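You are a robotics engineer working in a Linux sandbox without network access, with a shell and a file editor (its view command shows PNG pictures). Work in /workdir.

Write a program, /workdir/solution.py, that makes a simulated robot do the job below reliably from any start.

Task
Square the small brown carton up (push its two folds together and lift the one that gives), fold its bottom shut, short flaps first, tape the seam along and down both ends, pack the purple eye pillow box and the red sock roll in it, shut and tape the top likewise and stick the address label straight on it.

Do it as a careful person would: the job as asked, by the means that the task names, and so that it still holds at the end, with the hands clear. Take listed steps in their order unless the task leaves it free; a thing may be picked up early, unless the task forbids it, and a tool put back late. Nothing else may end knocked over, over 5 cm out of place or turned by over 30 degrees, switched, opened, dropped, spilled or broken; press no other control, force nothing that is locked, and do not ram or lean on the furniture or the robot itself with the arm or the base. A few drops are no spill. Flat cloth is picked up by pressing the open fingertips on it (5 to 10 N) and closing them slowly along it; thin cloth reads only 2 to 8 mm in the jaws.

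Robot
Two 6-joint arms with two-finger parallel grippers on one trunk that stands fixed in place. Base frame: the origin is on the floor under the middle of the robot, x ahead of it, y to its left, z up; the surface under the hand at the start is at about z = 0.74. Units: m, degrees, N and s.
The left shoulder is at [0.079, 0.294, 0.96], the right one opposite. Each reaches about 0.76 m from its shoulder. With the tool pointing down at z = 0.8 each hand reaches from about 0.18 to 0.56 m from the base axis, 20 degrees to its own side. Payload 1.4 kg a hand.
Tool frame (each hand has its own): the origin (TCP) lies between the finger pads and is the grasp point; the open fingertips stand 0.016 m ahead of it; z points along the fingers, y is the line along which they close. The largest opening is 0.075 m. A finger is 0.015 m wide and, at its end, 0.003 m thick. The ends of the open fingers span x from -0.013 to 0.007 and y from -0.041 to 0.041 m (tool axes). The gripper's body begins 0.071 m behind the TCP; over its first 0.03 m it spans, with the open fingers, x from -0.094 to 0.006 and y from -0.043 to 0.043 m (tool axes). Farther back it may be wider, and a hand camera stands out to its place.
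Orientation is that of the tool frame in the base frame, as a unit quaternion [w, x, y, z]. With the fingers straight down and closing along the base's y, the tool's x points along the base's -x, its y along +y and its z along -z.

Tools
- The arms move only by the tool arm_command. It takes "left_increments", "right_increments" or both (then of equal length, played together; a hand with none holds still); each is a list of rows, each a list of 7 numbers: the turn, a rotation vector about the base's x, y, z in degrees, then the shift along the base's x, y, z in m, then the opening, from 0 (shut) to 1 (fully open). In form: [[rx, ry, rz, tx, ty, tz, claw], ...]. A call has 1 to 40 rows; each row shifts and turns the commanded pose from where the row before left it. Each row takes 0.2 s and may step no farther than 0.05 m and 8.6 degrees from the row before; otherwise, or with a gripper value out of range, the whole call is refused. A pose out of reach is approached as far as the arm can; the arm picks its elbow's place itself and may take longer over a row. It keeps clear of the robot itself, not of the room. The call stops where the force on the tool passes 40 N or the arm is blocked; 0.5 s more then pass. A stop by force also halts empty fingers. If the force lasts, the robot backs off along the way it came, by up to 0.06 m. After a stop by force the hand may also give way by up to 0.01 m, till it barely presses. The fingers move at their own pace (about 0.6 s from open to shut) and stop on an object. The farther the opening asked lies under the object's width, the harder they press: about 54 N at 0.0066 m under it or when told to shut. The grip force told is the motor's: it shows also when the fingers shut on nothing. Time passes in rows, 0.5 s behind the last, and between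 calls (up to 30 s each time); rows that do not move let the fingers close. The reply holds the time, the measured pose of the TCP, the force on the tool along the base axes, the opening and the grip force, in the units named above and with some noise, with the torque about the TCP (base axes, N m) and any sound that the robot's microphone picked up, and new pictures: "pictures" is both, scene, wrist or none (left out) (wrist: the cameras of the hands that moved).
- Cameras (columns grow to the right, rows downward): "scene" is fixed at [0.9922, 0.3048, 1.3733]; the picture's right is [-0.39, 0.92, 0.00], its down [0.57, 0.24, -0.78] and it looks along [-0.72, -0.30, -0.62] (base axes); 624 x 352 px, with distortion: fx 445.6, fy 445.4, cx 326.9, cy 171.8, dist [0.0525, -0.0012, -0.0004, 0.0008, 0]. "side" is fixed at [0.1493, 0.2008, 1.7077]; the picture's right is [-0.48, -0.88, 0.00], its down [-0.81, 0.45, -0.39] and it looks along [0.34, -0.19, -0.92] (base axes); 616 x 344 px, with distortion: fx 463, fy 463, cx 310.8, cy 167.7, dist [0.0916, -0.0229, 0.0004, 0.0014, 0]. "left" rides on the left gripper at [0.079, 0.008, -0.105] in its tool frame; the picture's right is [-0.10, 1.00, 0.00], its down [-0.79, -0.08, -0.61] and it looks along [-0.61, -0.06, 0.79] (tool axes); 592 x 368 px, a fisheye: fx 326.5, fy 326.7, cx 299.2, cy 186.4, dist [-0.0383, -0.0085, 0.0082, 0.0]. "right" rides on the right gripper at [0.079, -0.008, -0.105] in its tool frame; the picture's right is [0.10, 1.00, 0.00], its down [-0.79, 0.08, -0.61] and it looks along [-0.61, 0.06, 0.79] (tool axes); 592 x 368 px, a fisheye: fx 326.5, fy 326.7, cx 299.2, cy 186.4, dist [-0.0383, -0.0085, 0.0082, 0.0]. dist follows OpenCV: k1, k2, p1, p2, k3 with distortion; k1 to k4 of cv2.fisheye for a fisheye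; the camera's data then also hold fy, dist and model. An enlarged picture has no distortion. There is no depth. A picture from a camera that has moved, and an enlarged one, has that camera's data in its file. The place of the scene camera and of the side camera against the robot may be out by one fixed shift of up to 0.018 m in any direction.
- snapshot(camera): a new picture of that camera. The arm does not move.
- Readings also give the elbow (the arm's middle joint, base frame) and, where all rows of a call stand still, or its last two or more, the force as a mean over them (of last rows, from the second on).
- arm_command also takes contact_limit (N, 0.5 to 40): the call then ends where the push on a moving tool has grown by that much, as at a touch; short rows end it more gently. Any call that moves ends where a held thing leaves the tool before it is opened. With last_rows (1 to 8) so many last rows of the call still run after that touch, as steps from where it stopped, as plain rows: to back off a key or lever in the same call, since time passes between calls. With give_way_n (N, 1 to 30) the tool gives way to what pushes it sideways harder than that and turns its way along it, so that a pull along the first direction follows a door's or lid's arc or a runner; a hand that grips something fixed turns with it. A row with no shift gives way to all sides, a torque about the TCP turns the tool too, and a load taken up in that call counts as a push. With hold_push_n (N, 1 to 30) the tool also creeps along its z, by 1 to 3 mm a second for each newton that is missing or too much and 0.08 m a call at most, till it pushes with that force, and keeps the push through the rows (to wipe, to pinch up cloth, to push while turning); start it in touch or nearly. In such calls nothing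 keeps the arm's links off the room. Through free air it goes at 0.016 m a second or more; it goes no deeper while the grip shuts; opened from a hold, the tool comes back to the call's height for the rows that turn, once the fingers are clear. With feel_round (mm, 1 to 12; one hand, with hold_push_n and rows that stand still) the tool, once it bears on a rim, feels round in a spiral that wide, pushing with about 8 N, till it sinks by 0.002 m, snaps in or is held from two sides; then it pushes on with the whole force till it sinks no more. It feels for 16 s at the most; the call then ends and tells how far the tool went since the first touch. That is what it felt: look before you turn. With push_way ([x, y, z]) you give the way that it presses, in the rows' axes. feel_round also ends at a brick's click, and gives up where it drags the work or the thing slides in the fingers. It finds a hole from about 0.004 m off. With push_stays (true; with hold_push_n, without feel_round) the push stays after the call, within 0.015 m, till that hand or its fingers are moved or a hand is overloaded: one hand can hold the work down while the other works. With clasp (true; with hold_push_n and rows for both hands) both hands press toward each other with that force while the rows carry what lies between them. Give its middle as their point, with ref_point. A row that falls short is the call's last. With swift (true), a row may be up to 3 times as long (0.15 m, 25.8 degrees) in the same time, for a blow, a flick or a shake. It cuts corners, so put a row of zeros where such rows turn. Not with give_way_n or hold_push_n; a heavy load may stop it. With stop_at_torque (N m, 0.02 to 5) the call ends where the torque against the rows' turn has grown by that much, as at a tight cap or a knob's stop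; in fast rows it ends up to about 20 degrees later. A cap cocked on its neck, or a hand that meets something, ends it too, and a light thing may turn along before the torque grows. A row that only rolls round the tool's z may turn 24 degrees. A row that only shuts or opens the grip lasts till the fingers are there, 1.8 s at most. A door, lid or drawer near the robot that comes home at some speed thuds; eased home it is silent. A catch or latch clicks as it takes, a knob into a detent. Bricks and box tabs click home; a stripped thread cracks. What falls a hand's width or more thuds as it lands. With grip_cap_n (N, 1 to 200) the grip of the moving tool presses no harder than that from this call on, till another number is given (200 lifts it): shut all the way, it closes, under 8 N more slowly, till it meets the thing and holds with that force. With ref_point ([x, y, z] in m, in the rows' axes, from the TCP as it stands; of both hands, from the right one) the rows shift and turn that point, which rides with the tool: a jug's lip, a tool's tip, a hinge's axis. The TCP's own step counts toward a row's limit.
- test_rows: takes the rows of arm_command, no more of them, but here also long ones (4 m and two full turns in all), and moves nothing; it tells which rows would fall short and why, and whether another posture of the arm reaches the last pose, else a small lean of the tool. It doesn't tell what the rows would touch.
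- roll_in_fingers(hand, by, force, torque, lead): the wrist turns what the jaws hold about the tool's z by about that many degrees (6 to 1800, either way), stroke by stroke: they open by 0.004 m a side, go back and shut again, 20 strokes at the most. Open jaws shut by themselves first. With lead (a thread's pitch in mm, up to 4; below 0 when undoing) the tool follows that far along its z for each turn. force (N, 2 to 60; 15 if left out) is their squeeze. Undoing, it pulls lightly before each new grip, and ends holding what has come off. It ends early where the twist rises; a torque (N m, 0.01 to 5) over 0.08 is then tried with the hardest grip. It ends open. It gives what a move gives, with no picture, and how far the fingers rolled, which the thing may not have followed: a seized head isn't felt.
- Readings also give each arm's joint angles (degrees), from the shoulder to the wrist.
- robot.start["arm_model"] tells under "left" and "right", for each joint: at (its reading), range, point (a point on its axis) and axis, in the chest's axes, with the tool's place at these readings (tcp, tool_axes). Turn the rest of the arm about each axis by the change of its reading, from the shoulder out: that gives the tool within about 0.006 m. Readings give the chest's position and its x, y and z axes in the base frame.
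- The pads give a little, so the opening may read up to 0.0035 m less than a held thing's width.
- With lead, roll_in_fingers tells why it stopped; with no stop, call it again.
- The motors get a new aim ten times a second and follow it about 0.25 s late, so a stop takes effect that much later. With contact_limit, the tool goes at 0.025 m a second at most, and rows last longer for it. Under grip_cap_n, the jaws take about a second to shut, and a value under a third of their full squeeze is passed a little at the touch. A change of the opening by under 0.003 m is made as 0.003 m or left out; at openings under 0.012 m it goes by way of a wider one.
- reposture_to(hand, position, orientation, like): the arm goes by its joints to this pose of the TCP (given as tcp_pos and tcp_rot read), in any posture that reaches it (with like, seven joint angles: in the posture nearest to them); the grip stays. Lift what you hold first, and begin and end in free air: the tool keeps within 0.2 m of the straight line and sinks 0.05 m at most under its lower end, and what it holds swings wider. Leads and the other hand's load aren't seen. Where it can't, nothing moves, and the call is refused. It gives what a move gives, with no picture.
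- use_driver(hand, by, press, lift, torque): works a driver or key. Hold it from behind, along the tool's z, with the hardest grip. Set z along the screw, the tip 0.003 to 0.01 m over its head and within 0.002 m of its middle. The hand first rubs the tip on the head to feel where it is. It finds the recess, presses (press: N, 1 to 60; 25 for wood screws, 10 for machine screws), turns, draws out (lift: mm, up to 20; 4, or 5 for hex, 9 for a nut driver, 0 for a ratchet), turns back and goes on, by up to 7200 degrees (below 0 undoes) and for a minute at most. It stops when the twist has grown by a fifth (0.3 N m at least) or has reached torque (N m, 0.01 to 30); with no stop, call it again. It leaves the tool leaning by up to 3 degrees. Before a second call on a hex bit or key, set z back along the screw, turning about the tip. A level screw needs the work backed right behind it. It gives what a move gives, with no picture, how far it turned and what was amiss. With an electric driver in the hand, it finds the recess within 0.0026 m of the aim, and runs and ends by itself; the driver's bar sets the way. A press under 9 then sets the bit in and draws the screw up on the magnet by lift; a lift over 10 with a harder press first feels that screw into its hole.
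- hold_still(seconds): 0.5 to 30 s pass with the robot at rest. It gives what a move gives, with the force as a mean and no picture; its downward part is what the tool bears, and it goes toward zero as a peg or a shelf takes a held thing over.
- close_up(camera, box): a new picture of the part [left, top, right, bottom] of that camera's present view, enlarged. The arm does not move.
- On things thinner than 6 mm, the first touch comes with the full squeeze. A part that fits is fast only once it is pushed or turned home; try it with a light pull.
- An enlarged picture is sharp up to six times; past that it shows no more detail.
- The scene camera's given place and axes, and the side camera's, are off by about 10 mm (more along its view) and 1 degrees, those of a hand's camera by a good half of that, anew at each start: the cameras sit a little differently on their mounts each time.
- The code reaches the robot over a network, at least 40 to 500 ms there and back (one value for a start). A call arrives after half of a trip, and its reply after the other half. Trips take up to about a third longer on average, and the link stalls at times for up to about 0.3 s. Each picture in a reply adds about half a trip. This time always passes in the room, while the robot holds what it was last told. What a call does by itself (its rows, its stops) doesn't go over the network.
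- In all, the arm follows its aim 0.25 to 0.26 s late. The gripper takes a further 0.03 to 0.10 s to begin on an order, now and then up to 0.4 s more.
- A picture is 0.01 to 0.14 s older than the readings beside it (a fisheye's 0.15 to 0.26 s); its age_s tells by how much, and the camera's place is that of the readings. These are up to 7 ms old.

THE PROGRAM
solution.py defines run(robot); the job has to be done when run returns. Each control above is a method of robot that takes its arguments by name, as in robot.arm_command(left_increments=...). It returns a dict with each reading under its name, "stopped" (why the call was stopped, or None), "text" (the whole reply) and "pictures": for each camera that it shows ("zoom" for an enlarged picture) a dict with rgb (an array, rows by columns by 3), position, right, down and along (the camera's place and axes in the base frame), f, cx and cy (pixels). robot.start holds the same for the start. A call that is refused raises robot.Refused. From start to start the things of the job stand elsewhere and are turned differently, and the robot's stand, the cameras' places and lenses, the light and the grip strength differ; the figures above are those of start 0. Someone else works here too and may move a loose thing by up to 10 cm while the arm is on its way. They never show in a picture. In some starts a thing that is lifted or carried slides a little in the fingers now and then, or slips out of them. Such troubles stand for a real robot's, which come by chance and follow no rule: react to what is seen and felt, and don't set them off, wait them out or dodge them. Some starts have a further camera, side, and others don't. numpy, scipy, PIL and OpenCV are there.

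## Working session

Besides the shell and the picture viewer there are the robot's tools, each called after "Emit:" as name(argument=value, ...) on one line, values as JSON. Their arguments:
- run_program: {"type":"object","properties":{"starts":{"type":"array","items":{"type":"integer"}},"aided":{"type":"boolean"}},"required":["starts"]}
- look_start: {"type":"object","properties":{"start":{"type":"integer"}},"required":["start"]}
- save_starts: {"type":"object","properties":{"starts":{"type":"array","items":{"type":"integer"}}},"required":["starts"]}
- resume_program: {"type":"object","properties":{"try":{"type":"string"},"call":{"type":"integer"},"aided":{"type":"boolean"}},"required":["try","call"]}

Start 0 reads:
time: 0.0
left_tcp_pos: [0.3462, 0.1883, 0.956]
left_tcp_rot: [0.001, 0.0, 1.0, -0.003]
left_wrist_force: [-0.4, -0.6, -0.2]
left_moment: [-0.04, 0.0, 0.01]
left_grip_width: 0.0751
left_finger_force: 0.1
left_joint angles: [18.5, 16.7, 0.0, 90.8, 72.3, 89.6, 18.5]
left_elbow: [0.1508, 0.269, 1.2131]
right_tcp_pos: [0.3177, -0.099, 0.9565]
right_tcp_rot: [0.001, -0.003, 1.0, 0.005]
right_wrist_force: [-0.2, 0.3, -0.6]
right_moment: [0.01, 0.03, 0.0]
right_grip_width: 0.0751
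right_finger_force: 0.1
right_joint angles: [33.5, 19.6, 0.0, 86.8, 73.1, 89.5, 33.2]
right_elbow: [0.151, -0.2399, 1.209]
chest position: [0.0001, 0.0, 0.9602]
chest axes: [[1.0, 0.0, 0.0], [0.0, 1.0, 0.0], [0.0, 0.0, 1.0]]
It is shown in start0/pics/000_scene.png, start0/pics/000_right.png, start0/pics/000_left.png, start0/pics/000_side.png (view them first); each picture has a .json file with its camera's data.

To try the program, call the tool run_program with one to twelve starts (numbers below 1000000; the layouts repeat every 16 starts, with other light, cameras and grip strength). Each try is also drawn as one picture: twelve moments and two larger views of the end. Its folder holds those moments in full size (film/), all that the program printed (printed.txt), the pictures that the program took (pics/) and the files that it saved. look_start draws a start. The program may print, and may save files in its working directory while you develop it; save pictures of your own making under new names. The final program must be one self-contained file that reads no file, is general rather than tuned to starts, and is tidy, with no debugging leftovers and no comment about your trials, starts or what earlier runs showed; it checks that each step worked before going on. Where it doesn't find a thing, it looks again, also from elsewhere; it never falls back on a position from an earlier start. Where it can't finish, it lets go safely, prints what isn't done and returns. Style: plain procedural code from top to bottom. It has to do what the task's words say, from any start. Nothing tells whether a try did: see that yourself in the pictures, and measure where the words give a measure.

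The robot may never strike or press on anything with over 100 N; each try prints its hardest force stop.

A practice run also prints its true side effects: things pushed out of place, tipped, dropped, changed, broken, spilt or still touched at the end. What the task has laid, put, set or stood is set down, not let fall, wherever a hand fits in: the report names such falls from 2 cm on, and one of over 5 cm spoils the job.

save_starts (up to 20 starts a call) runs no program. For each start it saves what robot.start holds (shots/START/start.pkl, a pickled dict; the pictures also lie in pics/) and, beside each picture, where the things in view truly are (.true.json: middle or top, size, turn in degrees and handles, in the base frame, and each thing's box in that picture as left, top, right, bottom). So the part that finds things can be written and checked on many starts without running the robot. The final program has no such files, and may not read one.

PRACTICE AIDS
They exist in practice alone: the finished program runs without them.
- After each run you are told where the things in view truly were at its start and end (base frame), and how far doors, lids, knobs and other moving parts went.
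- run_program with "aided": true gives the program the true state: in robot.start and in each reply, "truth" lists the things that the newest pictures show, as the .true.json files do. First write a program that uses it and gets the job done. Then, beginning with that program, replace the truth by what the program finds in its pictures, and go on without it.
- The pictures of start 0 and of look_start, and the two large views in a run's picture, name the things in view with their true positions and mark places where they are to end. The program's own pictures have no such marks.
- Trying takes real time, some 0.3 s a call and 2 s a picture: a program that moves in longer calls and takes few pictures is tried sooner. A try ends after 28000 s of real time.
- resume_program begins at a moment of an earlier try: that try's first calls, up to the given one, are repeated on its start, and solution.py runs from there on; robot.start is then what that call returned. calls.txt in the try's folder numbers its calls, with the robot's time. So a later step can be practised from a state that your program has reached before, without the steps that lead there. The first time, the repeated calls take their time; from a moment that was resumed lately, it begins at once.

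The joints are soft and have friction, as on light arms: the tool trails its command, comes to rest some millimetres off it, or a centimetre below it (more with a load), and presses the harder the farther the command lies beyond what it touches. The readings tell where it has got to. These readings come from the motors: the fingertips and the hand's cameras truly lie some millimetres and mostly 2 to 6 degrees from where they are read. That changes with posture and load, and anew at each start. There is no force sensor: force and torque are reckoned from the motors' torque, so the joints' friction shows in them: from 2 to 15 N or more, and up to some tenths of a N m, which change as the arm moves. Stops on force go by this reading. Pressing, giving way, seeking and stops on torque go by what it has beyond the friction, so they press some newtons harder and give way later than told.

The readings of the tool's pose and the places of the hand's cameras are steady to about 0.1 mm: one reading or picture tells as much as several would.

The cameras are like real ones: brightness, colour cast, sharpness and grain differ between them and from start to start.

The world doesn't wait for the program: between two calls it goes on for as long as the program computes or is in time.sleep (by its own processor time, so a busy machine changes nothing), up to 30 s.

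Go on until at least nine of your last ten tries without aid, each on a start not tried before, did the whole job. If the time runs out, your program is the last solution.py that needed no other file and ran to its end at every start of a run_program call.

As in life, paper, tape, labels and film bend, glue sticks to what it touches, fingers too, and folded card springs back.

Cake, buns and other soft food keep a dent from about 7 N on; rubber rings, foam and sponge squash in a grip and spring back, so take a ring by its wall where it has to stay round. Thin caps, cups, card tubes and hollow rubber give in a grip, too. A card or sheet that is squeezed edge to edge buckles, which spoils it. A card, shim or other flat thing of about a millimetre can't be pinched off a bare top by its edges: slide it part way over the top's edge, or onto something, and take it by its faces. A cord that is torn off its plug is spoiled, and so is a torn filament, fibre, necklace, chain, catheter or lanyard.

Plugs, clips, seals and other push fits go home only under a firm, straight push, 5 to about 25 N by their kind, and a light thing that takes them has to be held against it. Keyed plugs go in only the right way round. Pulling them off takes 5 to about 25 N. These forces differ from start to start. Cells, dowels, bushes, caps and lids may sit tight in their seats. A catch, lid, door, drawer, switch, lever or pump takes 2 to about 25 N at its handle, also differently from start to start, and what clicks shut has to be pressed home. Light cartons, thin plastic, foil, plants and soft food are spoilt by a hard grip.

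```bash
cd /workdir; ls -laR . | head -50; cat start0/pics/*.json; nproc; free -g; python3 -V; pip list 2>/dev/null
```

```text
.:
total 16
drwxr-xr-x  4 agent agent 4096 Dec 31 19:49 .
drwxr-xr-x 22 root  root  4096 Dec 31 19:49 ..
drwxr-xr-x  2 agent agent 4096 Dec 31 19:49 pics
drwxr-xr-x  3 agent agent 4096 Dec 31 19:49 start0

./pics:
total 8
drwxr-xr-x 2 agent agent 4096 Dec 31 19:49 .
drwxr-xr-x 4 agent agent 4096 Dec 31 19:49 ..

./start0:
total 12
drwxr-xr-x 3 agent agent 4096 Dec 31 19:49 .
drwxr-xr-x 4 agent agent 4096 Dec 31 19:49 ..
drwxr-xr-x 2 agent agent 4096 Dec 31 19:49 pics

./start0/pics:
total 1324
drwxr-xr-x 2 agent agent   4096 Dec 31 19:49 .
drwxr-xr-x 3 agent agent   4096 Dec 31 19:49 ..
-rw-r--r-- 1 agent agent    272 Jan  1  1970 000_left.json
-rw-r--r-- 1 agent agent 346014 Jan  1  1970 000_left.png
-rw-r--r-- 1 agent agent    272 Jan  1  1970 000_right.json
-rw-r--r-- 1 agent agent 336853 Jan  1  1970 000_right.png
-rw-r--r-- 1 agent agent    275 Jan  1  1970 000_scene.json
-rw-r--r-- 1 agent agent 336121 Jan  1  1970 000_scene.png
-rw-r--r-- 1 agent agent    274 Jan  1  1970 000_side.json
-rw-r--r-- 1 agent agent 303015 Jan  1  1970 000_side.png
{"position": [0.2684, 0.1966, 1.062], "right": [0.0969, 0.9953, -0.0062], "down": [0.7858, -0.0727, 0.614], "along": [0.6107, -0.0644, -0.7892], "f": 326.5, "cx": 299.2, "cy": 186.4, "fy": 326.7, "dist": [-0.0383, -0.0085, 0.0082, 0.0], "model": "fisheye", "age_s": 0.207}{"position": [0.2381, -0.1085, 1.0613], "right": [-0.1032, 0.9946, 0.0114], "down": [0.7849, 0.0743, 0.6152], "along": [0.611, 0.0725, -0.7882], "f": 326.5, "cx": 299.2, "cy": 186.4, "fy": 326.7, "dist": [-0.0383, -0.0085, 0.0082, 0.0], "model": "fisheye", "age_s": 0.248}{"position": [0.9922, 0.3048, 1.3733], "right": [-0.3893, 0.9211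, 0.0], "down": [0.573, 0.2422, -0.7829], "along": [-0.7212, -0.3048, -0.6221], "f": 445.6, "cx": 326.9, "cy": 171.8, "fy": 445.4, "dist": [0.0525, -0.0012, -0.0004, 0.0008, 0], "model": "radial", "age_s": 0.07}{"position": [0.1493, 0.2008, 1.7077], "right": [-0.484, -0.8751, 0.0], "down": [-0.807, 0.4463, -0.3867], "along": [0.3384, -0.1871, -0.9222], "f": 463.0, "cx": 310.8, "cy": 167.7, "fy": 463.0, "dist": [0.0916, -0.0229, 0.0004, 0.0014, 0], "model": "radial", "age_s": 0.06}2
               total        used        free      shared  buff/cache   available
Mem:               3           0           3           0           0           3
Swap:              0           0           0
Python 3.13.15
```

View /workdir/start0/pics/000_scene.png

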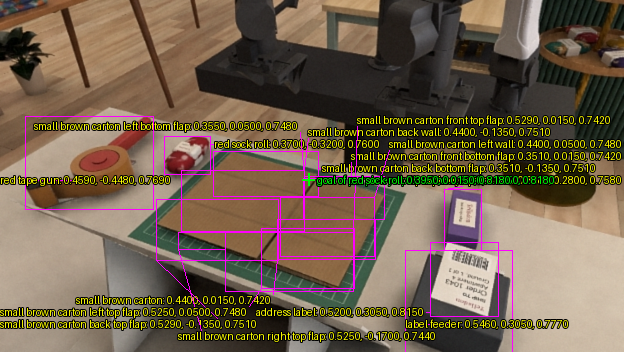

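View /workdir/start0/pics/000_side.png

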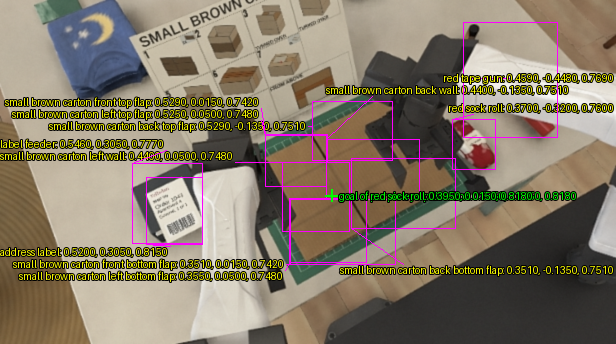

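View /workdir/start0/pics/000_left.png

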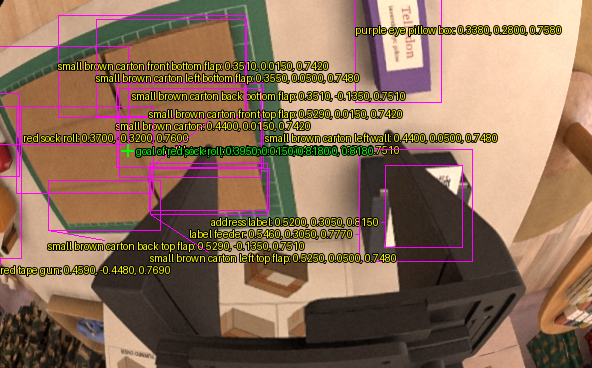

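View /workdir/start0/pics/000_right.png

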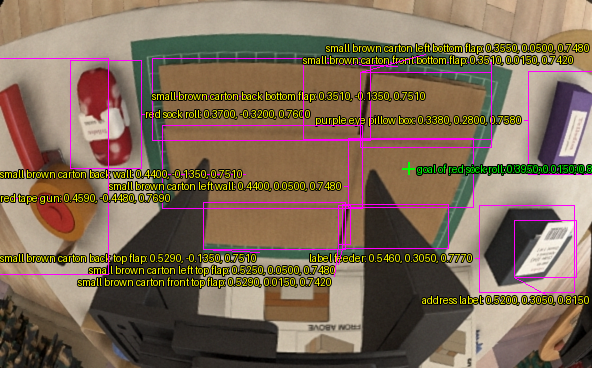

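Emit:
save_starts(starts=[0,1,2,3,4,5,6,7,8,9,10,11,12,13,14,15])

```text
shots/0: start.pkl, pics/000_scene.true.json, pics/000_right.true.json, pics/000_left.true.json, pics/000_side.true.json
shots/1: start.pkl, pics/000_scene.true.json, pics/000_right.true.json, pics/000_left.true.json, pics/000_side.true.json
shots/2: start.pkl, pics/000_scene.true.json, pics/000_right.true.json, pics/000_left.true.json, pics/000_side.true.json
shots/3: start.pkl, pics/000_scene.true.json, pics/000_right.true.json, pics/000_left.true.json, pics/000_side.true.json
shots/4: start.pkl, pics/000_scene.true.json, pics/000_right.true.json, pics/000_left.true.json, pics/000_side.true.json
shots/5: start.pkl, pics/000_scene.true.json, pics/000_right.true.json, pics/000_left.true.json, pics/000_side.true.json
shots/6: start.pkl, pics/000_scene.true.json, pics/000_right.true.json, pics/000_left.true.json, pics/000_side.true.json
shots/7: start.pkl, pics/000_scene.true.json, pics/000_right.true.json, pics/000_left.true.json, pics/000_side.true.json
shots/8: start.pkl, pics/000_scene.true.json, pics/000_right.true.json, pics/000_left.true.json, pics/000_side.true.json
shots/9: start.pkl, pics/000_scene.true.json, pics/000_right.true.json, pics/000_left.true.json, pics/000_side.true.json
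shots/10: start.pkl, pics/000_scene.true.json, pics/000_right.true.json, pics/000_left.true.json, pics/000_side.true.json
shots/11: start.pkl, pics/000_scene.true.json, pics/000_right.true.json, pics/000_left.true.json, pics/000_side.true.json
shots/12: start.pkl, pics/000_scene.true.json, pics/000_right.true.json, pics/000_left.true.json, pics/000_side.true.json
shots/13: start.pkl, pics/000_scene.true.json, pics/000_right.true.json, pics/000_left.true.json, pics/000_side.true.json
shots/14: start.pkl, pics/000_scene.true.json, pics/000_right.true.json, pics/000_left.true.json, pics/000_side.true.json
shots/15: start.pkl, pics/000_scene.true.json, pics/000_right.true.json, pics/000_left.true.json, pics/000_side.true.json
```

```bash
cd /workdir; ls -R shots/0 shots/1 pics; python3 -c "
import pickle,pprint,numpy as np
d=pickle.load(open('shots/0/start.pkl','rb'))
for k,v in d.items():
    if k=='pictures':
        for c,p in v.items(): print(c,{a:(b.shape if a=='rgb' else b) for a,b in p.items()})
    else: print(k, v)
"; cat shots/0/pics/000_scene.true.json; python3 -c "import cv2,scipy,numpy,PIL;print(cv2.__version__,scipy.__version__,numpy.__version__,PIL.__version__)"; python3 -c "import matplotlib"; which gcc g++ cc
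```

```text
pics:

shots/0:
pics
start.pkl

shots/0/pics:
000_left.json
000_left.png
000_left.true.json
000_right.json
000_right.png
000_right.true.json
000_scene.json
000_scene.png
000_scene.true.json
000_side.json
000_side.png
000_side.true.json

shots/1:
pics
start.pkl

shots/1/pics:
000_left.json
000_left.png
000_left.true.json
000_right.json
000_right.png
000_right.true.json
000_scene.json
000_scene.png
000_scene.true.json
000_side.json
000_side.png
000_side.true.json
stopped None
text time: 0.0
left_tcp_pos: [0.3462, 0.1883, 0.956]
left_tcp_rot: [0.001, 0.0, 1.0, -0.003]
left_wrist_force: [-0.4, -0.6, -0.2]
left_moment: [-0.04, 0.0, 0.01]
left_grip_width: 0.0751
left_finger_force: 0.1
left_joint angles: [18.5, 16.7, 0.0, 90.8, 72.3, 89.6, 18.5]
left_elbow: [0.1508, 0.269, 1.2131]
right_tcp_pos: [0.3177, -0.099, 0.9565]
right_tcp_rot: [0.001, -0.003, 1.0, 0.005]
right_wrist_force: [-0.2, 0.3, -0.6]
right_moment: [0.01, 0.03, 0.0]
right_grip_width: 0.0751
right_finger_force: 0.1
right_joint angles: [33.5, 19.6, 0.0, 86.8, 73.1, 89.5, 33.2]
right_elbow: [0.151, -0.2399, 1.209]
chest position: [0.0001, 0.0, 0.9602]
chest axes: [[1.0, 0.0, 0.0], [0.0, 1.0, 0.0], [0.0, 0.0, 1.0]]
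time 0.0
left_tcp_pos [0.3462, 0.1883, 0.956]
left_tcp_rot [0.001, 0.0, 1.0, -0.003]
left_wrist_force [-0.4, -0.6, -0.2]
left_moment [-0.04, 0.0, 0.01]
left_grip_width 0.0751
left_finger_force 0.1
left_joint angles [18.5, 16.7, 0.0, 90.8, 72.3, 89.6, 18.5]
left_elbow [0.1508, 0.269, 1.2131]
right_tcp_pos [0.3177, -0.099, 0.9565]
right_tcp_rot [0.001, -0.003, 1.0, 0.005]
right_wrist_force [-0.2, 0.3, -0.6]
right_moment [0.01, 0.03, 0.0]
right_grip_width 0.0751
right_finger_force 0.1
right_joint angles [33.5, 19.6, 0.0, 86.8, 73.1, 89.5, 33.2]
right_elbow [0.151, -0.2399, 1.209]
chest position [0.0001, 0.0, 0.9602]
chest axes [[1.0, 0.0, 0.0], [0.0, 1.0, 0.0], [0.0, 0.0, 1.0]]
scene {'position': array([0.9922, 0.3048, 1.3733]), 'right': array([-0.3893,  0.9211,  0.    ]), 'down': array([ 0.573 ,  0.2422, -0.7829]), 'along': array([-0.7212, -0.3048, -0.6221]), 'f': 445.6, 'cx': 326.9, 'cy': 171.8, 'fy': 445.4, 'dist': array([ 0.0525, -0.0012, -0.0004,  0.0008,  0.    ]), 'model': 'radial', 'age_s': 0.07, 'rgb': (352, 624, 3)}
right {'position': array([ 0.2381, -0.1085,  1.0613]), 'right': array([-0.1032,  0.9946,  0.0114]), 'down': array([0.7849, 0.0743, 0.6152]), 'along': array([ 0.611 ,  0.0725, -0.7882]), 'f': 326.5, 'cx': 299.2, 'cy': 186.4, 'fy': 326.7, 'dist': array([-0.0383, -0.0085,  0.0082,  0.    ]), 'model': 'fisheye', 'age_s': 0.248, 'rgb': (368, 592, 3)}
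left {'position': array([0.2684, 0.1966, 1.062 ]), 'right': array([ 0.0969,  0.9953, -0.0062]), 'down': array([ 0.7858, -0.0727,  0.614 ]), 'along': array([ 0.6107, -0.0644, -0.7892]), 'f': 326.5, 'cx': 299.2, 'cy': 186.4, 'fy': 326.7, 'dist': array([-0.0383, -0.0085,  0.0082,  0.    ]), 'model': 'fisheye', 'age_s': 0.207, 'rgb': (368, 592, 3)}
side {'position': array([0.1493, 0.2008, 1.7077]), 'right': array([-0.484 , -0.8751,  0.    ]), 'down': array([-0.807 ,  0.4463, -0.3867]), 'along': array([ 0.3384, -0.1871, -0.9222]), 'f': 463.0, 'cx': 310.8, 'cy': 167.7, 'fy': 463.0, 'dist': array([ 0.0916, -0.0229,  0.0004,  0.0014,  0.    ]), 'model': 'radial', 'age_s': 0.06, 'rgb': (344, 616, 3)}
arm_model {'left': {'at': [18.54, 16.72, 0.0, 90.76, 72.31, 89.64, 18.53], 'range': [[-148.0, 173.0], [-88.0, 118.0], [0.0, 0.0], [2.0, 175.0], [-88.0, 88.0], [2.0, 178.0], [-118.0, 118.0]], 'point': [[0.06, 0.3, -0.0409], [0.079, 0.2936, 0.0], [0.079, 0.2936, 0.0], [0.151, 0.2695, 0.2528], [0.3896, 0.1895, 0.2365], [0.4273, 0.1768, 0.1626], [0.3899, 0.1891, 0.1272]], 'axis': [[0.0, 0.0, -1.0], [0.3179, 0.9481, 0.0], [0.0, 0.0, 0.0], [0.3179, 0.9481, 0.0], [0.3179, 0.9481, 0.0], [0.9481, -0.3179, 0.0036], [-0.0014, 0.0071, 1.0]], 'slides': [False, False, False, False, False, False, False], 'tcp': [0.3461, 0.1882, -0.0039], 'tool_axes': [[-1.0, 0.0001, -0.0014], [0.0001, 1.0, -0.0071], [0.0014, -0.0071, -1.0]]}, 'right': {'at': [33.48, 19.64, 0.0, 86.81, 73.09, 89.55, 33.18], 'range': [[-148.0, 173.0], [-88.0, 118.0], [0.0, 0.0], [2.0, 175.0], [-88.0, 88.0], [2.0, 178.0], [-118.0, 118.0]], 'point': [[0.06, -0.3, -0.0409], [0.0767, -0.2889, 0.0], [0.0767, -0.2889, 0.0], [0.1507, -0.24, 0.2486], [0.3608, -0.101, 0.2368], [0.3943, -0.0789, 0.1631], [0.3614, -0.1003, 0.1275]], 'axis': [[0.0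, 0.0, 1.0], [-0.5517, 0.8341, 0.0], [0.0, 0.0, 0.0], [-0.5517, 0.8341, 0.0], [-0.5517, 0.8341, 0.0], [-0.834, -0.5516, -0.008], [0.0023, 0.0109, -0.9999]], 'slides': [False, False, False, False, False, False, False], 'tcp': [0.3177, -0.0991, -0.0036], 'tool_axes': [[-1.0, -0.0052, -0.0024], [-0.0052, 0.9999, 0.0109], [0.0023, 0.0109, -0.9999]]}}
{"time_s": 0.0, "things": [{"name": "small brown carton", "centre": [0.44, 0.015, 0.742], "size": [0.22, 0.101, 0.004], "yaw": -90.0, "tilt": 0, "foot_top_z": [0.74, 0.743], "box": [277, 219, 375, 259]}, {"name": "purple eye pillow box", "centre": [0.338, 0.28, 0.758], "size": [0.052, 0.125, 0.036], "yaw": -84.0, "tilt": 0, "foot_top_z": [0.74, 0.776], "box": [444, 189, 481, 250]}, {"name": "small brown carton inside", "top": [0.395, 0.015, 0.818], "size": [0.208, 0.138], "yaw": -90.0}, {"name": "red sock roll", "centre": [0.37, -0.32, 0.76], "size": [0.052, 0.116, 0.04], "yaw": -86.0, "tilt": 0, "foot_top_z": [0.74, 0.78], "box": [164, 136, 210, 174]}, {"name": "address label", "centre": [0.52, 0.305, 0.815], "size": [0.076, 0.114, 0.0], "yaw": -90.0, "tilt": 0, "foot_top_z": [0.814, 0.816], "box": [430, 242, 498, 316]}, {"name": "small brown carton back bottom flap", "centre": [0.351, -0.135, 0.751], "handles": [[0.321, -0.171, 0.751]], "moves": "turns", "axis": [0.0, -1.0, 0.0], "pivot": [0.389, -0.135, 0.751], "now": 0.0, "shut_open": [90.0, 0.0], "box": [213, 151, 318, 196]}, {"name": "small brown carton back wall", "centre": [0.44, -0.135, 0.751], "moves": "turns", "axis": [-1.0, 0.0, 0.0], "pivot": [0.44, -0.245, 0.749], "now": 178.0, "shut_open": [90.0, 0.0], "box": [181, 170, 304, 231]}, {"name": "small brown carton front bottom flap", "centre": [0.351, 0.015, 0.742], "handles": [[0.321, 0.051, 0.742]], "moves": "turns",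 "axis": [0.0, 1.0, 0.0], "pivot": [0.389, 0.015, 0.742], "now": 0.0, "shut_open": [90.0, 0.0], "box": [303, 178, 384, 219]}, {"name": "small brown carton left bottom flap", "centre": [0.355, 0.05, 0.748], "handles": [[0.325, 0.026, 0.749]], "moves": "turns", "axis": [0.0, -1.0, 0.03], "pivot": [0.393, 0.05, 0.748], "now": 0.0, "shut_open": [90.0, 0.0], "box": [304, 176, 384, 219]}, {"name": "small brown carton left wall", "centre": [0.44, 0.05, 0.748], "moves": "turns", "axis": [-1.0, 0.0, 0.0], "pivot": [0.44, -0.025, 0.749], "now": 2.0, "shut_open": [90.0, 0.0], "box": [280, 197, 374, 256]}, {"name": "label feeder", "centre": [0.546, 0.305, 0.777], "size": [0.12, 0.118, 0.075], "yaw": -90.0, "tilt": 0, "foot_top_z": [0.74, 0.815], "box": [405, 250, 512, 355]}, {"name": "small brown carton back top flap", "centre": [0.529, -0.135, 0.751], "handles": [[0.559, -0.135, 0.751]], "moves": "turns", "axis": [0.0, 1.0, 0.0], "pivot": [0.491, -0.135, 0.751], "now": 0.0, "shut_open": [90.0, 0.0], "box": [156, 199, 278, 260]}, {"name": "small brown carton right top flap", "centre": [0.525, -0.17, 0.744], "handles": [[0.555, -0.17, 0.744]], "moves": "turns", "axis": [0.0, -1.0, 0.03], "pivot": [0.487, -0.17, 0.744], "now": -0.0, "shut_open": [90.0, 0.0], "box": [178, 232, 225, 249]}, {"name": "small brown carton left top flap", "centre": [0.525, 0.05, 0.748], "handles": [[0.555, 0.05, 0.748]], "moves": "turns", "axis": [0.0, 1.0, -0.03], "pivot": [0.487, 0.05, 0.748], "now": 0.0, "shut_open": [90.0, 0.0], "box": [261, 228, 354, 288]}, {"name": "small brown carton front top flap", "centre": [0.529, 0.015, 0.742], "handles": [[0.559, 0.015, 0.742]], "moves": "turns", "axis": [0.0, -1.0, 0.0], "pivot": [0.491, 0.015, 0.742], "now": 0.0, "shut_open": [90.0, 0.0], "box": [225, 232, 353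, 291]}, {"name": "red tape gun", "centre": [0.459, -0.448, 0.769], "size": [0.307, 0.125, 0.058], "yaw": 5.0, "tilt": 0, "foot_top_z": [0.74, 0.798], "handles": [[0.367, -0.473, 0.769]], "box": [25, 116, 153, 209]}]}4.12.0 1.16.1 2.3.5 12.3.0Traceback (most recent call last):
  File "<string>", line 1, in <module>
    import matplotlib
ModuleNotFoundError: No module named 'matplotlib'
which: no gcc in (/usr/local/sbin:/usr/local/bin:/usr/sbin:/usr/bin:/sbin:/bin)
which: no g++ in (/usr/local/sbin:/usr/local/bin:/usr/sbin:/usr/bin:/sbin:/bin)
which: no cc in (/usr/local/sbin:/usr/local/bin:/usr/sbin:/usr/bin:/sbin:/bin)
```

```bash
cd /workdir; python3 -c "
from PIL import Image
import os
for cam in ['scene','side']:
  for g in range(2):
    im=Image.new('RGB',(1920,1080))
    for i in range(8):
        s=g*8+i
        p=f'shots/{s}/pics/000_{cam}.png'
        if os.path.exists(p): im.paste(Image.open(p),((i%3)*640,(i//3)*360))
    im.save(f'/tmp/m_{cam}{g}.png')
Image.open('shots/0/pics/000_side.png').resize((1848,1032),Image.LANCZOS).save('/tmp/a.png')
"
python3 -c "
import json,glob
for s in range(16):
    T={}
    for f in glob.glob(f'shots/{s}/pics/*.true.json'):
        for t in json.load(open(f))['things']: T[t['name']]=t
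    print(s)
    for n,t in T.items():
        if 'flap' in n or 'wall' in n: continue
        print('   ',n,t.get('centre',t.get('top')),t.get('size'),t.get('yaw'),t.get('handles',''))
"
```

```text
0
    small brown carton [0.44, 0.015, 0.742] [0.22, 0.101, 0.004] -90.0 
    purple eye pillow box [0.338, 0.28, 0.758] [0.052, 0.125, 0.036] -84.0 
    small brown carton inside [0.395, 0.015, 0.818] [0.208, 0.138] -90.0 
    red sock roll [0.37, -0.32, 0.76] [0.052, 0.116, 0.04] -86.0 
    address label [0.52, 0.305, 0.815] [0.076, 0.114, 0.0] -90.0 
    label feeder [0.546, 0.305, 0.777] [0.12, 0.118, 0.075] -90.0 
    red tape gun [0.459, -0.448, 0.769] [0.307, 0.125, 0.058] 5.0 [[0.367, -0.473, 0.769]]
1
    small brown carton [0.478, -0.006, 0.742] [0.22, 0.101, 0.004] -100.0 
    purple eye pillow box [0.428, 0.217, 0.758] [0.052, 0.125, 0.036] 174.0 
    small brown carton inside [0.434, 0.002, 0.818] [0.208, 0.138] -100.0 
    red sock roll [0.425, -0.303, 0.76] [0.052, 0.116, 0.04] -84.0 
    address label [0.576, 0.331, 0.815] [0.076, 0.114, 0.0] -94.0 
    label feeder [0.602, 0.329, 0.777] [0.12, 0.118, 0.075] -94.0 
2
    small brown carton [0.379, 0.129, 0.742] [0.22, 0.101, 0.004] -89.0 
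    purple eye pillow box [0.356, 0.341, 0.758] [0.052, 0.125, 0.036] 92.0 
    small brown carton inside [0.334, 0.128, 0.818] [0.208, 0.138] -89.0 
    red sock roll [0.371, -0.178, 0.76] [0.052, 0.116, 0.04] -87.0 
    address label [0.5, 0.439, 0.815] [0.076, 0.114, 0.0] -105.0 
3
    small brown carton [0.428, 0.137, 0.742] [0.22, 0.101, 0.004] -114.0 
    purple eye pillow box [0.367, 0.347, 0.758] [0.052, 0.125, 0.036] -47.0 
    small brown carton inside [0.387, 0.155, 0.818] [0.208, 0.138] -114.0 
    red sock roll [0.464, -0.202, 0.76] [0.052, 0.116, 0.04] -94.0 
    address label [0.542, 0.448, 0.815] [0.076, 0.114, 0.0] -113.0 
    label feeder [0.566, 0.438, 0.777] [0.12, 0.118, 0.075] -113.0 
4
    small brown carton [0.44, 0.015, 0.742] [0.22, 0.101, 0.004] -90.0 
    purple eye pillow box [0.398, 0.298, 0.758] [0.052, 0.125, 0.036] -106.0 
    small brown carton inside [0.395, 0.015, 0.818] [0.208, 0.138] -90.0 
    red sock roll [0.37, -0.32, 0.76] [0.052, 0.116, 0.04] -86.0 
    address label [0.52, 0.305, 0.815] [0.076, 0.114, 0.0] -90.0 
5
    small brown carton [0.486, 0.078, 0.742] [0.22, 0.101, 0.004] -99.0 
    purple eye pillow box [0.43, 0.283, 0.758] [0.052, 0.125, 0.036] -179.0 
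    small brown carton inside [0.442, 0.085, 0.818] [0.208, 0.138] -99.0 
    red sock roll [0.439, -0.248, 0.76] [0.052, 0.116, 0.04] -108.0 
    address label [0.526, 0.343, 0.815] [0.076, 0.114, 0.0] -80.0 
    label feeder [0.552, 0.348, 0.777] [0.12, 0.118, 0.075] -80.0 
6
    small brown carton [0.44, 0.065, 0.742] [0.22, 0.101, 0.004] -90.0 
    purple eye pillow box [0.333, 0.355, 0.758] [0.052, 0.125, 0.036] 143.0 
    small brown carton inside [0.395, 0.065, 0.818] [0.208, 0.138] -90.0 
    red sock roll [0.353, -0.266, 0.76] [0.052, 0.116, 0.04] -105.0 
    address label [0.52, 0.355, 0.815] [0.076, 0.114, 0.0] -90.0 
    label feeder [0.546, 0.355, 0.777] [0.12, 0.118, 0.075] -90.0 
    carton leaflet [0.724, 0.07, 0.873] [0.42, 0.193, 0.265] -90.0 
7
    small brown carton [0.549, 0.174, 0.742] [0.22, 0.101, 0.004] -109.0 
    purple eye pillow box [0.538, 0.474, 0.758] [0.052, 0.125, 0.036] 68.0 
    small brown carton inside [0.507, 0.189, 0.818] [0.208, 0.138] -109.0 
    red sock roll [0.504, -0.164, 0.76] [0.052, 0.116, 0.04] -109.0 
    address label [0.683, 0.474, 0.815] [0.076, 0.114, 0.0] -86.0 
8
    small brown carton [0.418, 0.063, 0.742] [0.22, 0.101, 0.004] -82.0 
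    purple eye pillow box [0.33, 0.273, 0.758] [0.052, 0.125, 0.036] -22.0 
    small brown carton inside [0.374, 0.056, 0.818] [0.208, 0.138] -82.0 
    red sock roll [0.334, -0.269, 0.76] [0.052, 0.116, 0.04] 106.0 
    address label [0.482, 0.315, 0.815] [0.076, 0.114, 0.0] -78.0 
    label feeder [0.508, 0.321, 0.777] [0.12, 0.118, 0.075] -78.0 
    red tape gun [0.435, -0.423, 0.769] [0.307, 0.125, 0.058] 6.0 [[0.344, -0.451, 0.769]]
    carton leaflet [0.74, -0.007, 0.873] [0.42, 0.193, 0.265] -84.0 
9
    small brown carton [0.366, 0.178, 0.742] [0.22, 0.101, 0.004] -90.0 
    purple eye pillow box [0.371, 0.389, 0.758] [0.052, 0.125, 0.036] 14.0 
    small brown carton inside [0.322, 0.178, 0.818] [0.208, 0.138] -90.0 
    red sock roll [0.389, -0.138, 0.76] [0.052, 0.116, 0.04] -99.0 
    address label [0.502, 0.436, 0.815] [0.076, 0.114, 0.0] -90.0 
    red tape gun [0.483, -0.312, 0.769] [0.307, 0.125, 0.058] 26.0 [[0.407, -0.369, 0.769]]
    label feeder [0.528, 0.436, 0.777] [0.12, 0.118, 0.075] -90.0 
10
    small brown carton [0.404, 0.049, 0.742] [0.22, 0.101, 0.004] -76.0 
    purple eye pillow box [0.333, 0.251, 0.758] [0.052, 0.125, 0.036] 46.0 
    small brown carton inside [0.361, 0.038, 0.818] [0.208, 0.138] -76.0 
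    red sock roll [0.473, -0.276, 0.76] [0.052, 0.116, 0.04] -69.0 
    address label [0.452, 0.282, 0.815] [0.076, 0.114, 0.0] -86.0 
    label feeder [0.478, 0.284, 0.777] [0.12, 0.118, 0.075] -86.0 
11
    purple eye pillow box [0.387, 0.293, 0.758] [0.052, 0.125, 0.036] 25.0 
    small brown carton inside [0.425, 0.034, 0.818] [0.208, 0.138] -94.0 
    red sock roll [0.403, -0.262, 0.76] [0.052, 0.116, 0.04] -85.0 
    address label [0.517, 0.366, 0.815] [0.076, 0.114, 0.0] -100.0 
    label feeder [0.543, 0.361, 0.777] [0.12, 0.118, 0.075] -100.0 
12
    small brown carton [0.474, 0.125, 0.742] [0.22, 0.101, 0.004] -69.0 
    purple eye pillow box [0.522, 0.315, 0.758] [0.052, 0.125, 0.036] 91.0 
    small brown carton inside [0.432, 0.109, 0.818] [0.208, 0.138] -69.0 
    red sock roll [0.377, -0.159, 0.76] [0.052, 0.116, 0.04] 64.0 
    address label [0.598, 0.485, 0.815] [0.076, 0.114, 0.0] -102.0 
    red tape gun [0.503, -0.293, 0.769] [0.307, 0.125, 0.058] 1.0 [[0.41, -0.313, 0.769]]
13
    small brown carton [0.394, 0.036, 0.742] [0.22, 0.101, 0.004] -70.0 
    purple eye pillow box [0.306, 0.255, 0.758] [0.052, 0.125, 0.036] 169.0 
    small brown carton inside [0.352, 0.02, 0.818] [0.208, 0.138] -70.0 
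    red sock roll [0.455, -0.309, 0.76] [0.052, 0.116, 0.04] -52.0 
    address label [0.481, 0.314, 0.815] [0.076, 0.114, 0.0] -119.0 
    label feeder [0.504, 0.301, 0.777] [0.12, 0.118, 0.075] -119.0 
14
    small brown carton [0.402, 0.162, 0.742] [0.22, 0.101, 0.004] -96.0 
    purple eye pillow box [0.423, 0.459, 0.758] [0.052, 0.125, 0.036] 153.0 
    small brown carton inside [0.357, 0.167, 0.818] [0.208, 0.138] -96.0 
    red sock roll [0.412, -0.161, 0.76] [0.052, 0.116, 0.04] 87.0 
    address label [0.56, 0.48, 0.815] [0.076, 0.114, 0.0] -79.0 
    label feeder [0.586, 0.485, 0.777] [0.12, 0.118, 0.075] -79.0 
15
    small brown carton [0.319, 0.038, 0.742] [0.22, 0.101, 0.004] -80.0 
    purple eye pillow box [0.306, 0.277, 0.758] [0.052, 0.125, 0.036] 47.0 
    small brown carton inside [0.275, 0.03, 0.818] [0.208, 0.138] -80.0 
    red sock roll [0.427, -0.248, 0.76] [0.052, 0.116, 0.04] -85.0 
    address label [0.463, 0.344, 0.815] [0.076, 0.114, 0.0] -108.0 
    label feeder [0.488, 0.336, 0.777] [0.12, 0.118, 0.075] -108.0 
    carton leaflet [0.662, -0.049, 0.873] [0.42, 0.193, 0.265] -90.0 
```

View /tmp/m_scene0.png

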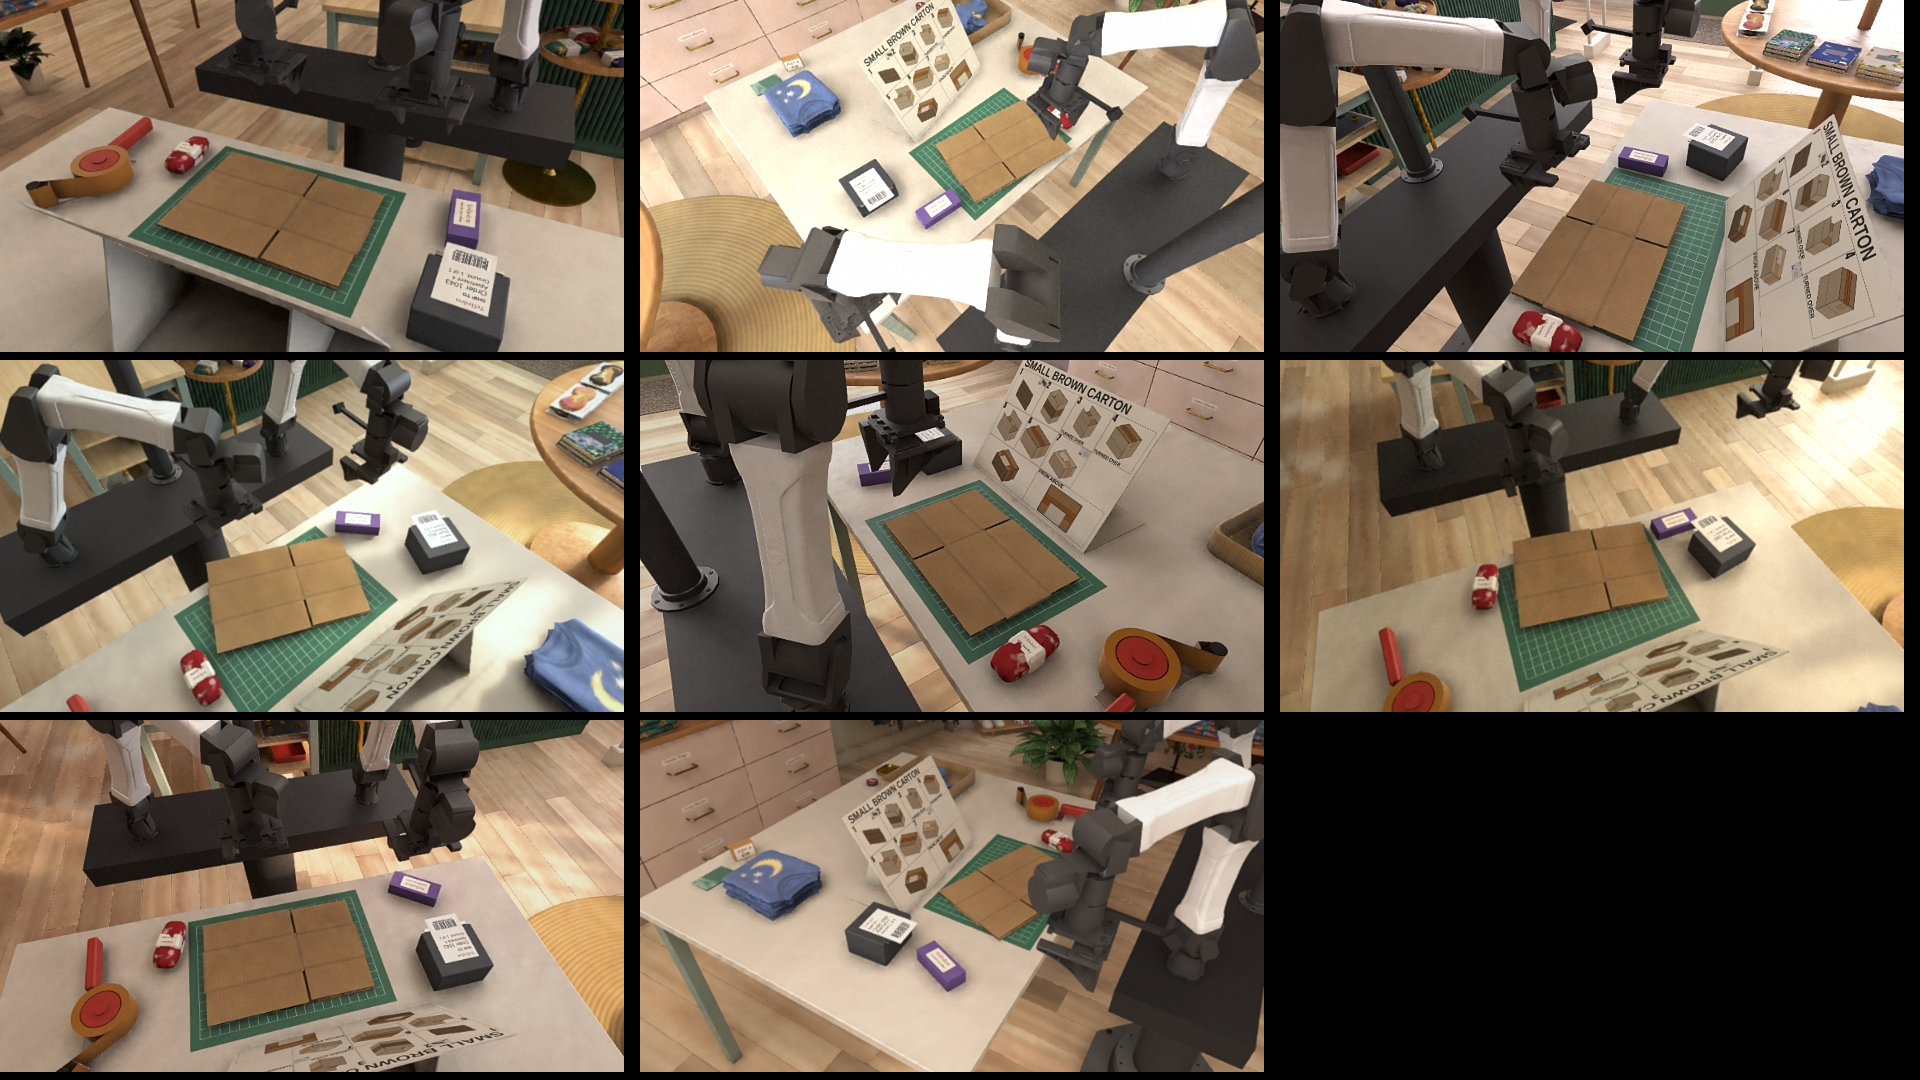

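View /tmp/a.png

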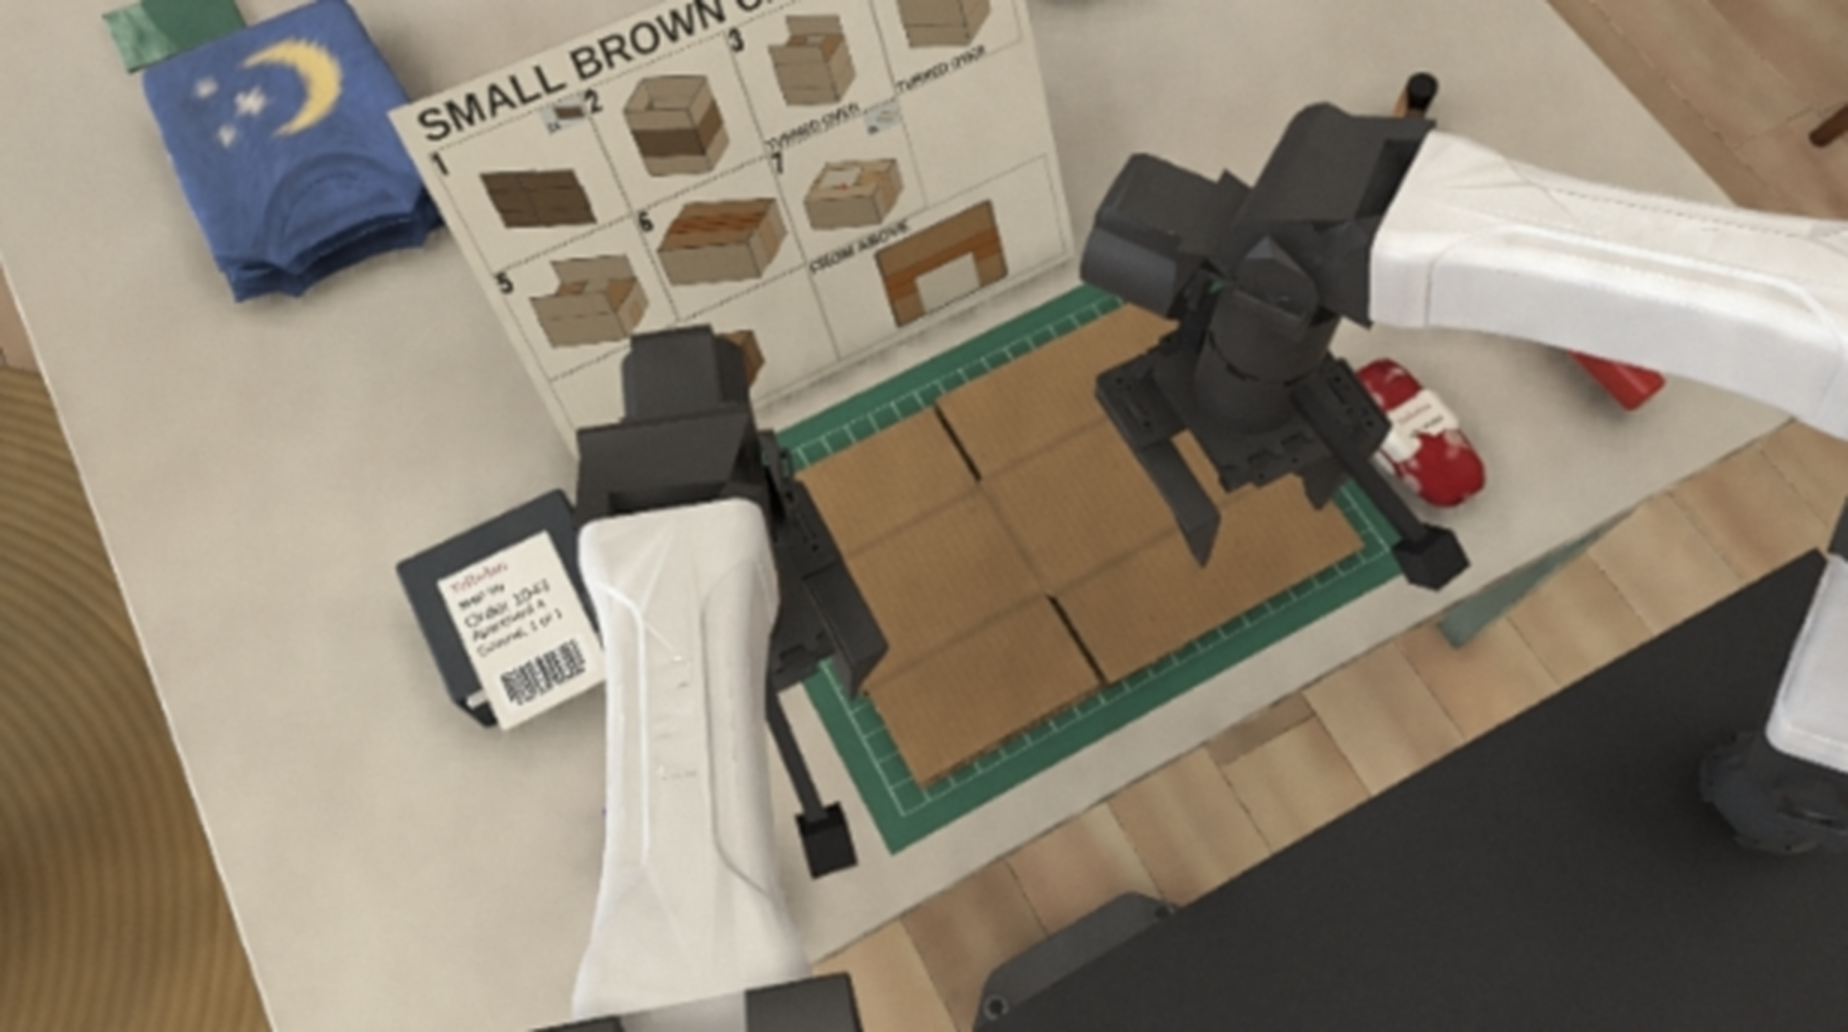

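```bash
cd /workdir; cat > solution.py <<'EOF'
import numpy as np
from PIL import Image
def run(robot):
    print([m for m in dir(robot) if not m.startswith('_')])
    import json
    print(json.dumps(robot.start.get('truth'),indent=0)[:100])
    for n,b in [('leaf',[320,0,540,200]),('leaf_a',[340,0,440,90]),('leaf_b',[420,20,530,110]),('leaf_c',[325,70,430,150]),('leaf_d',[370,100,480,190]),('gun',[440,250,624,352]),('cart',[230,110,480,290])]:
        r=robot.close_up(camera='scene',box=b)
        p=r['pictures']['zoom']
        print(n,{k:(v.shape if k=='rgb' else v) for k,v in p.items()})
        Image.fromarray(p['rgb']).save(f'z_{n}.png')
    print(r['text'])
EOF
```

```text
(no output)
```

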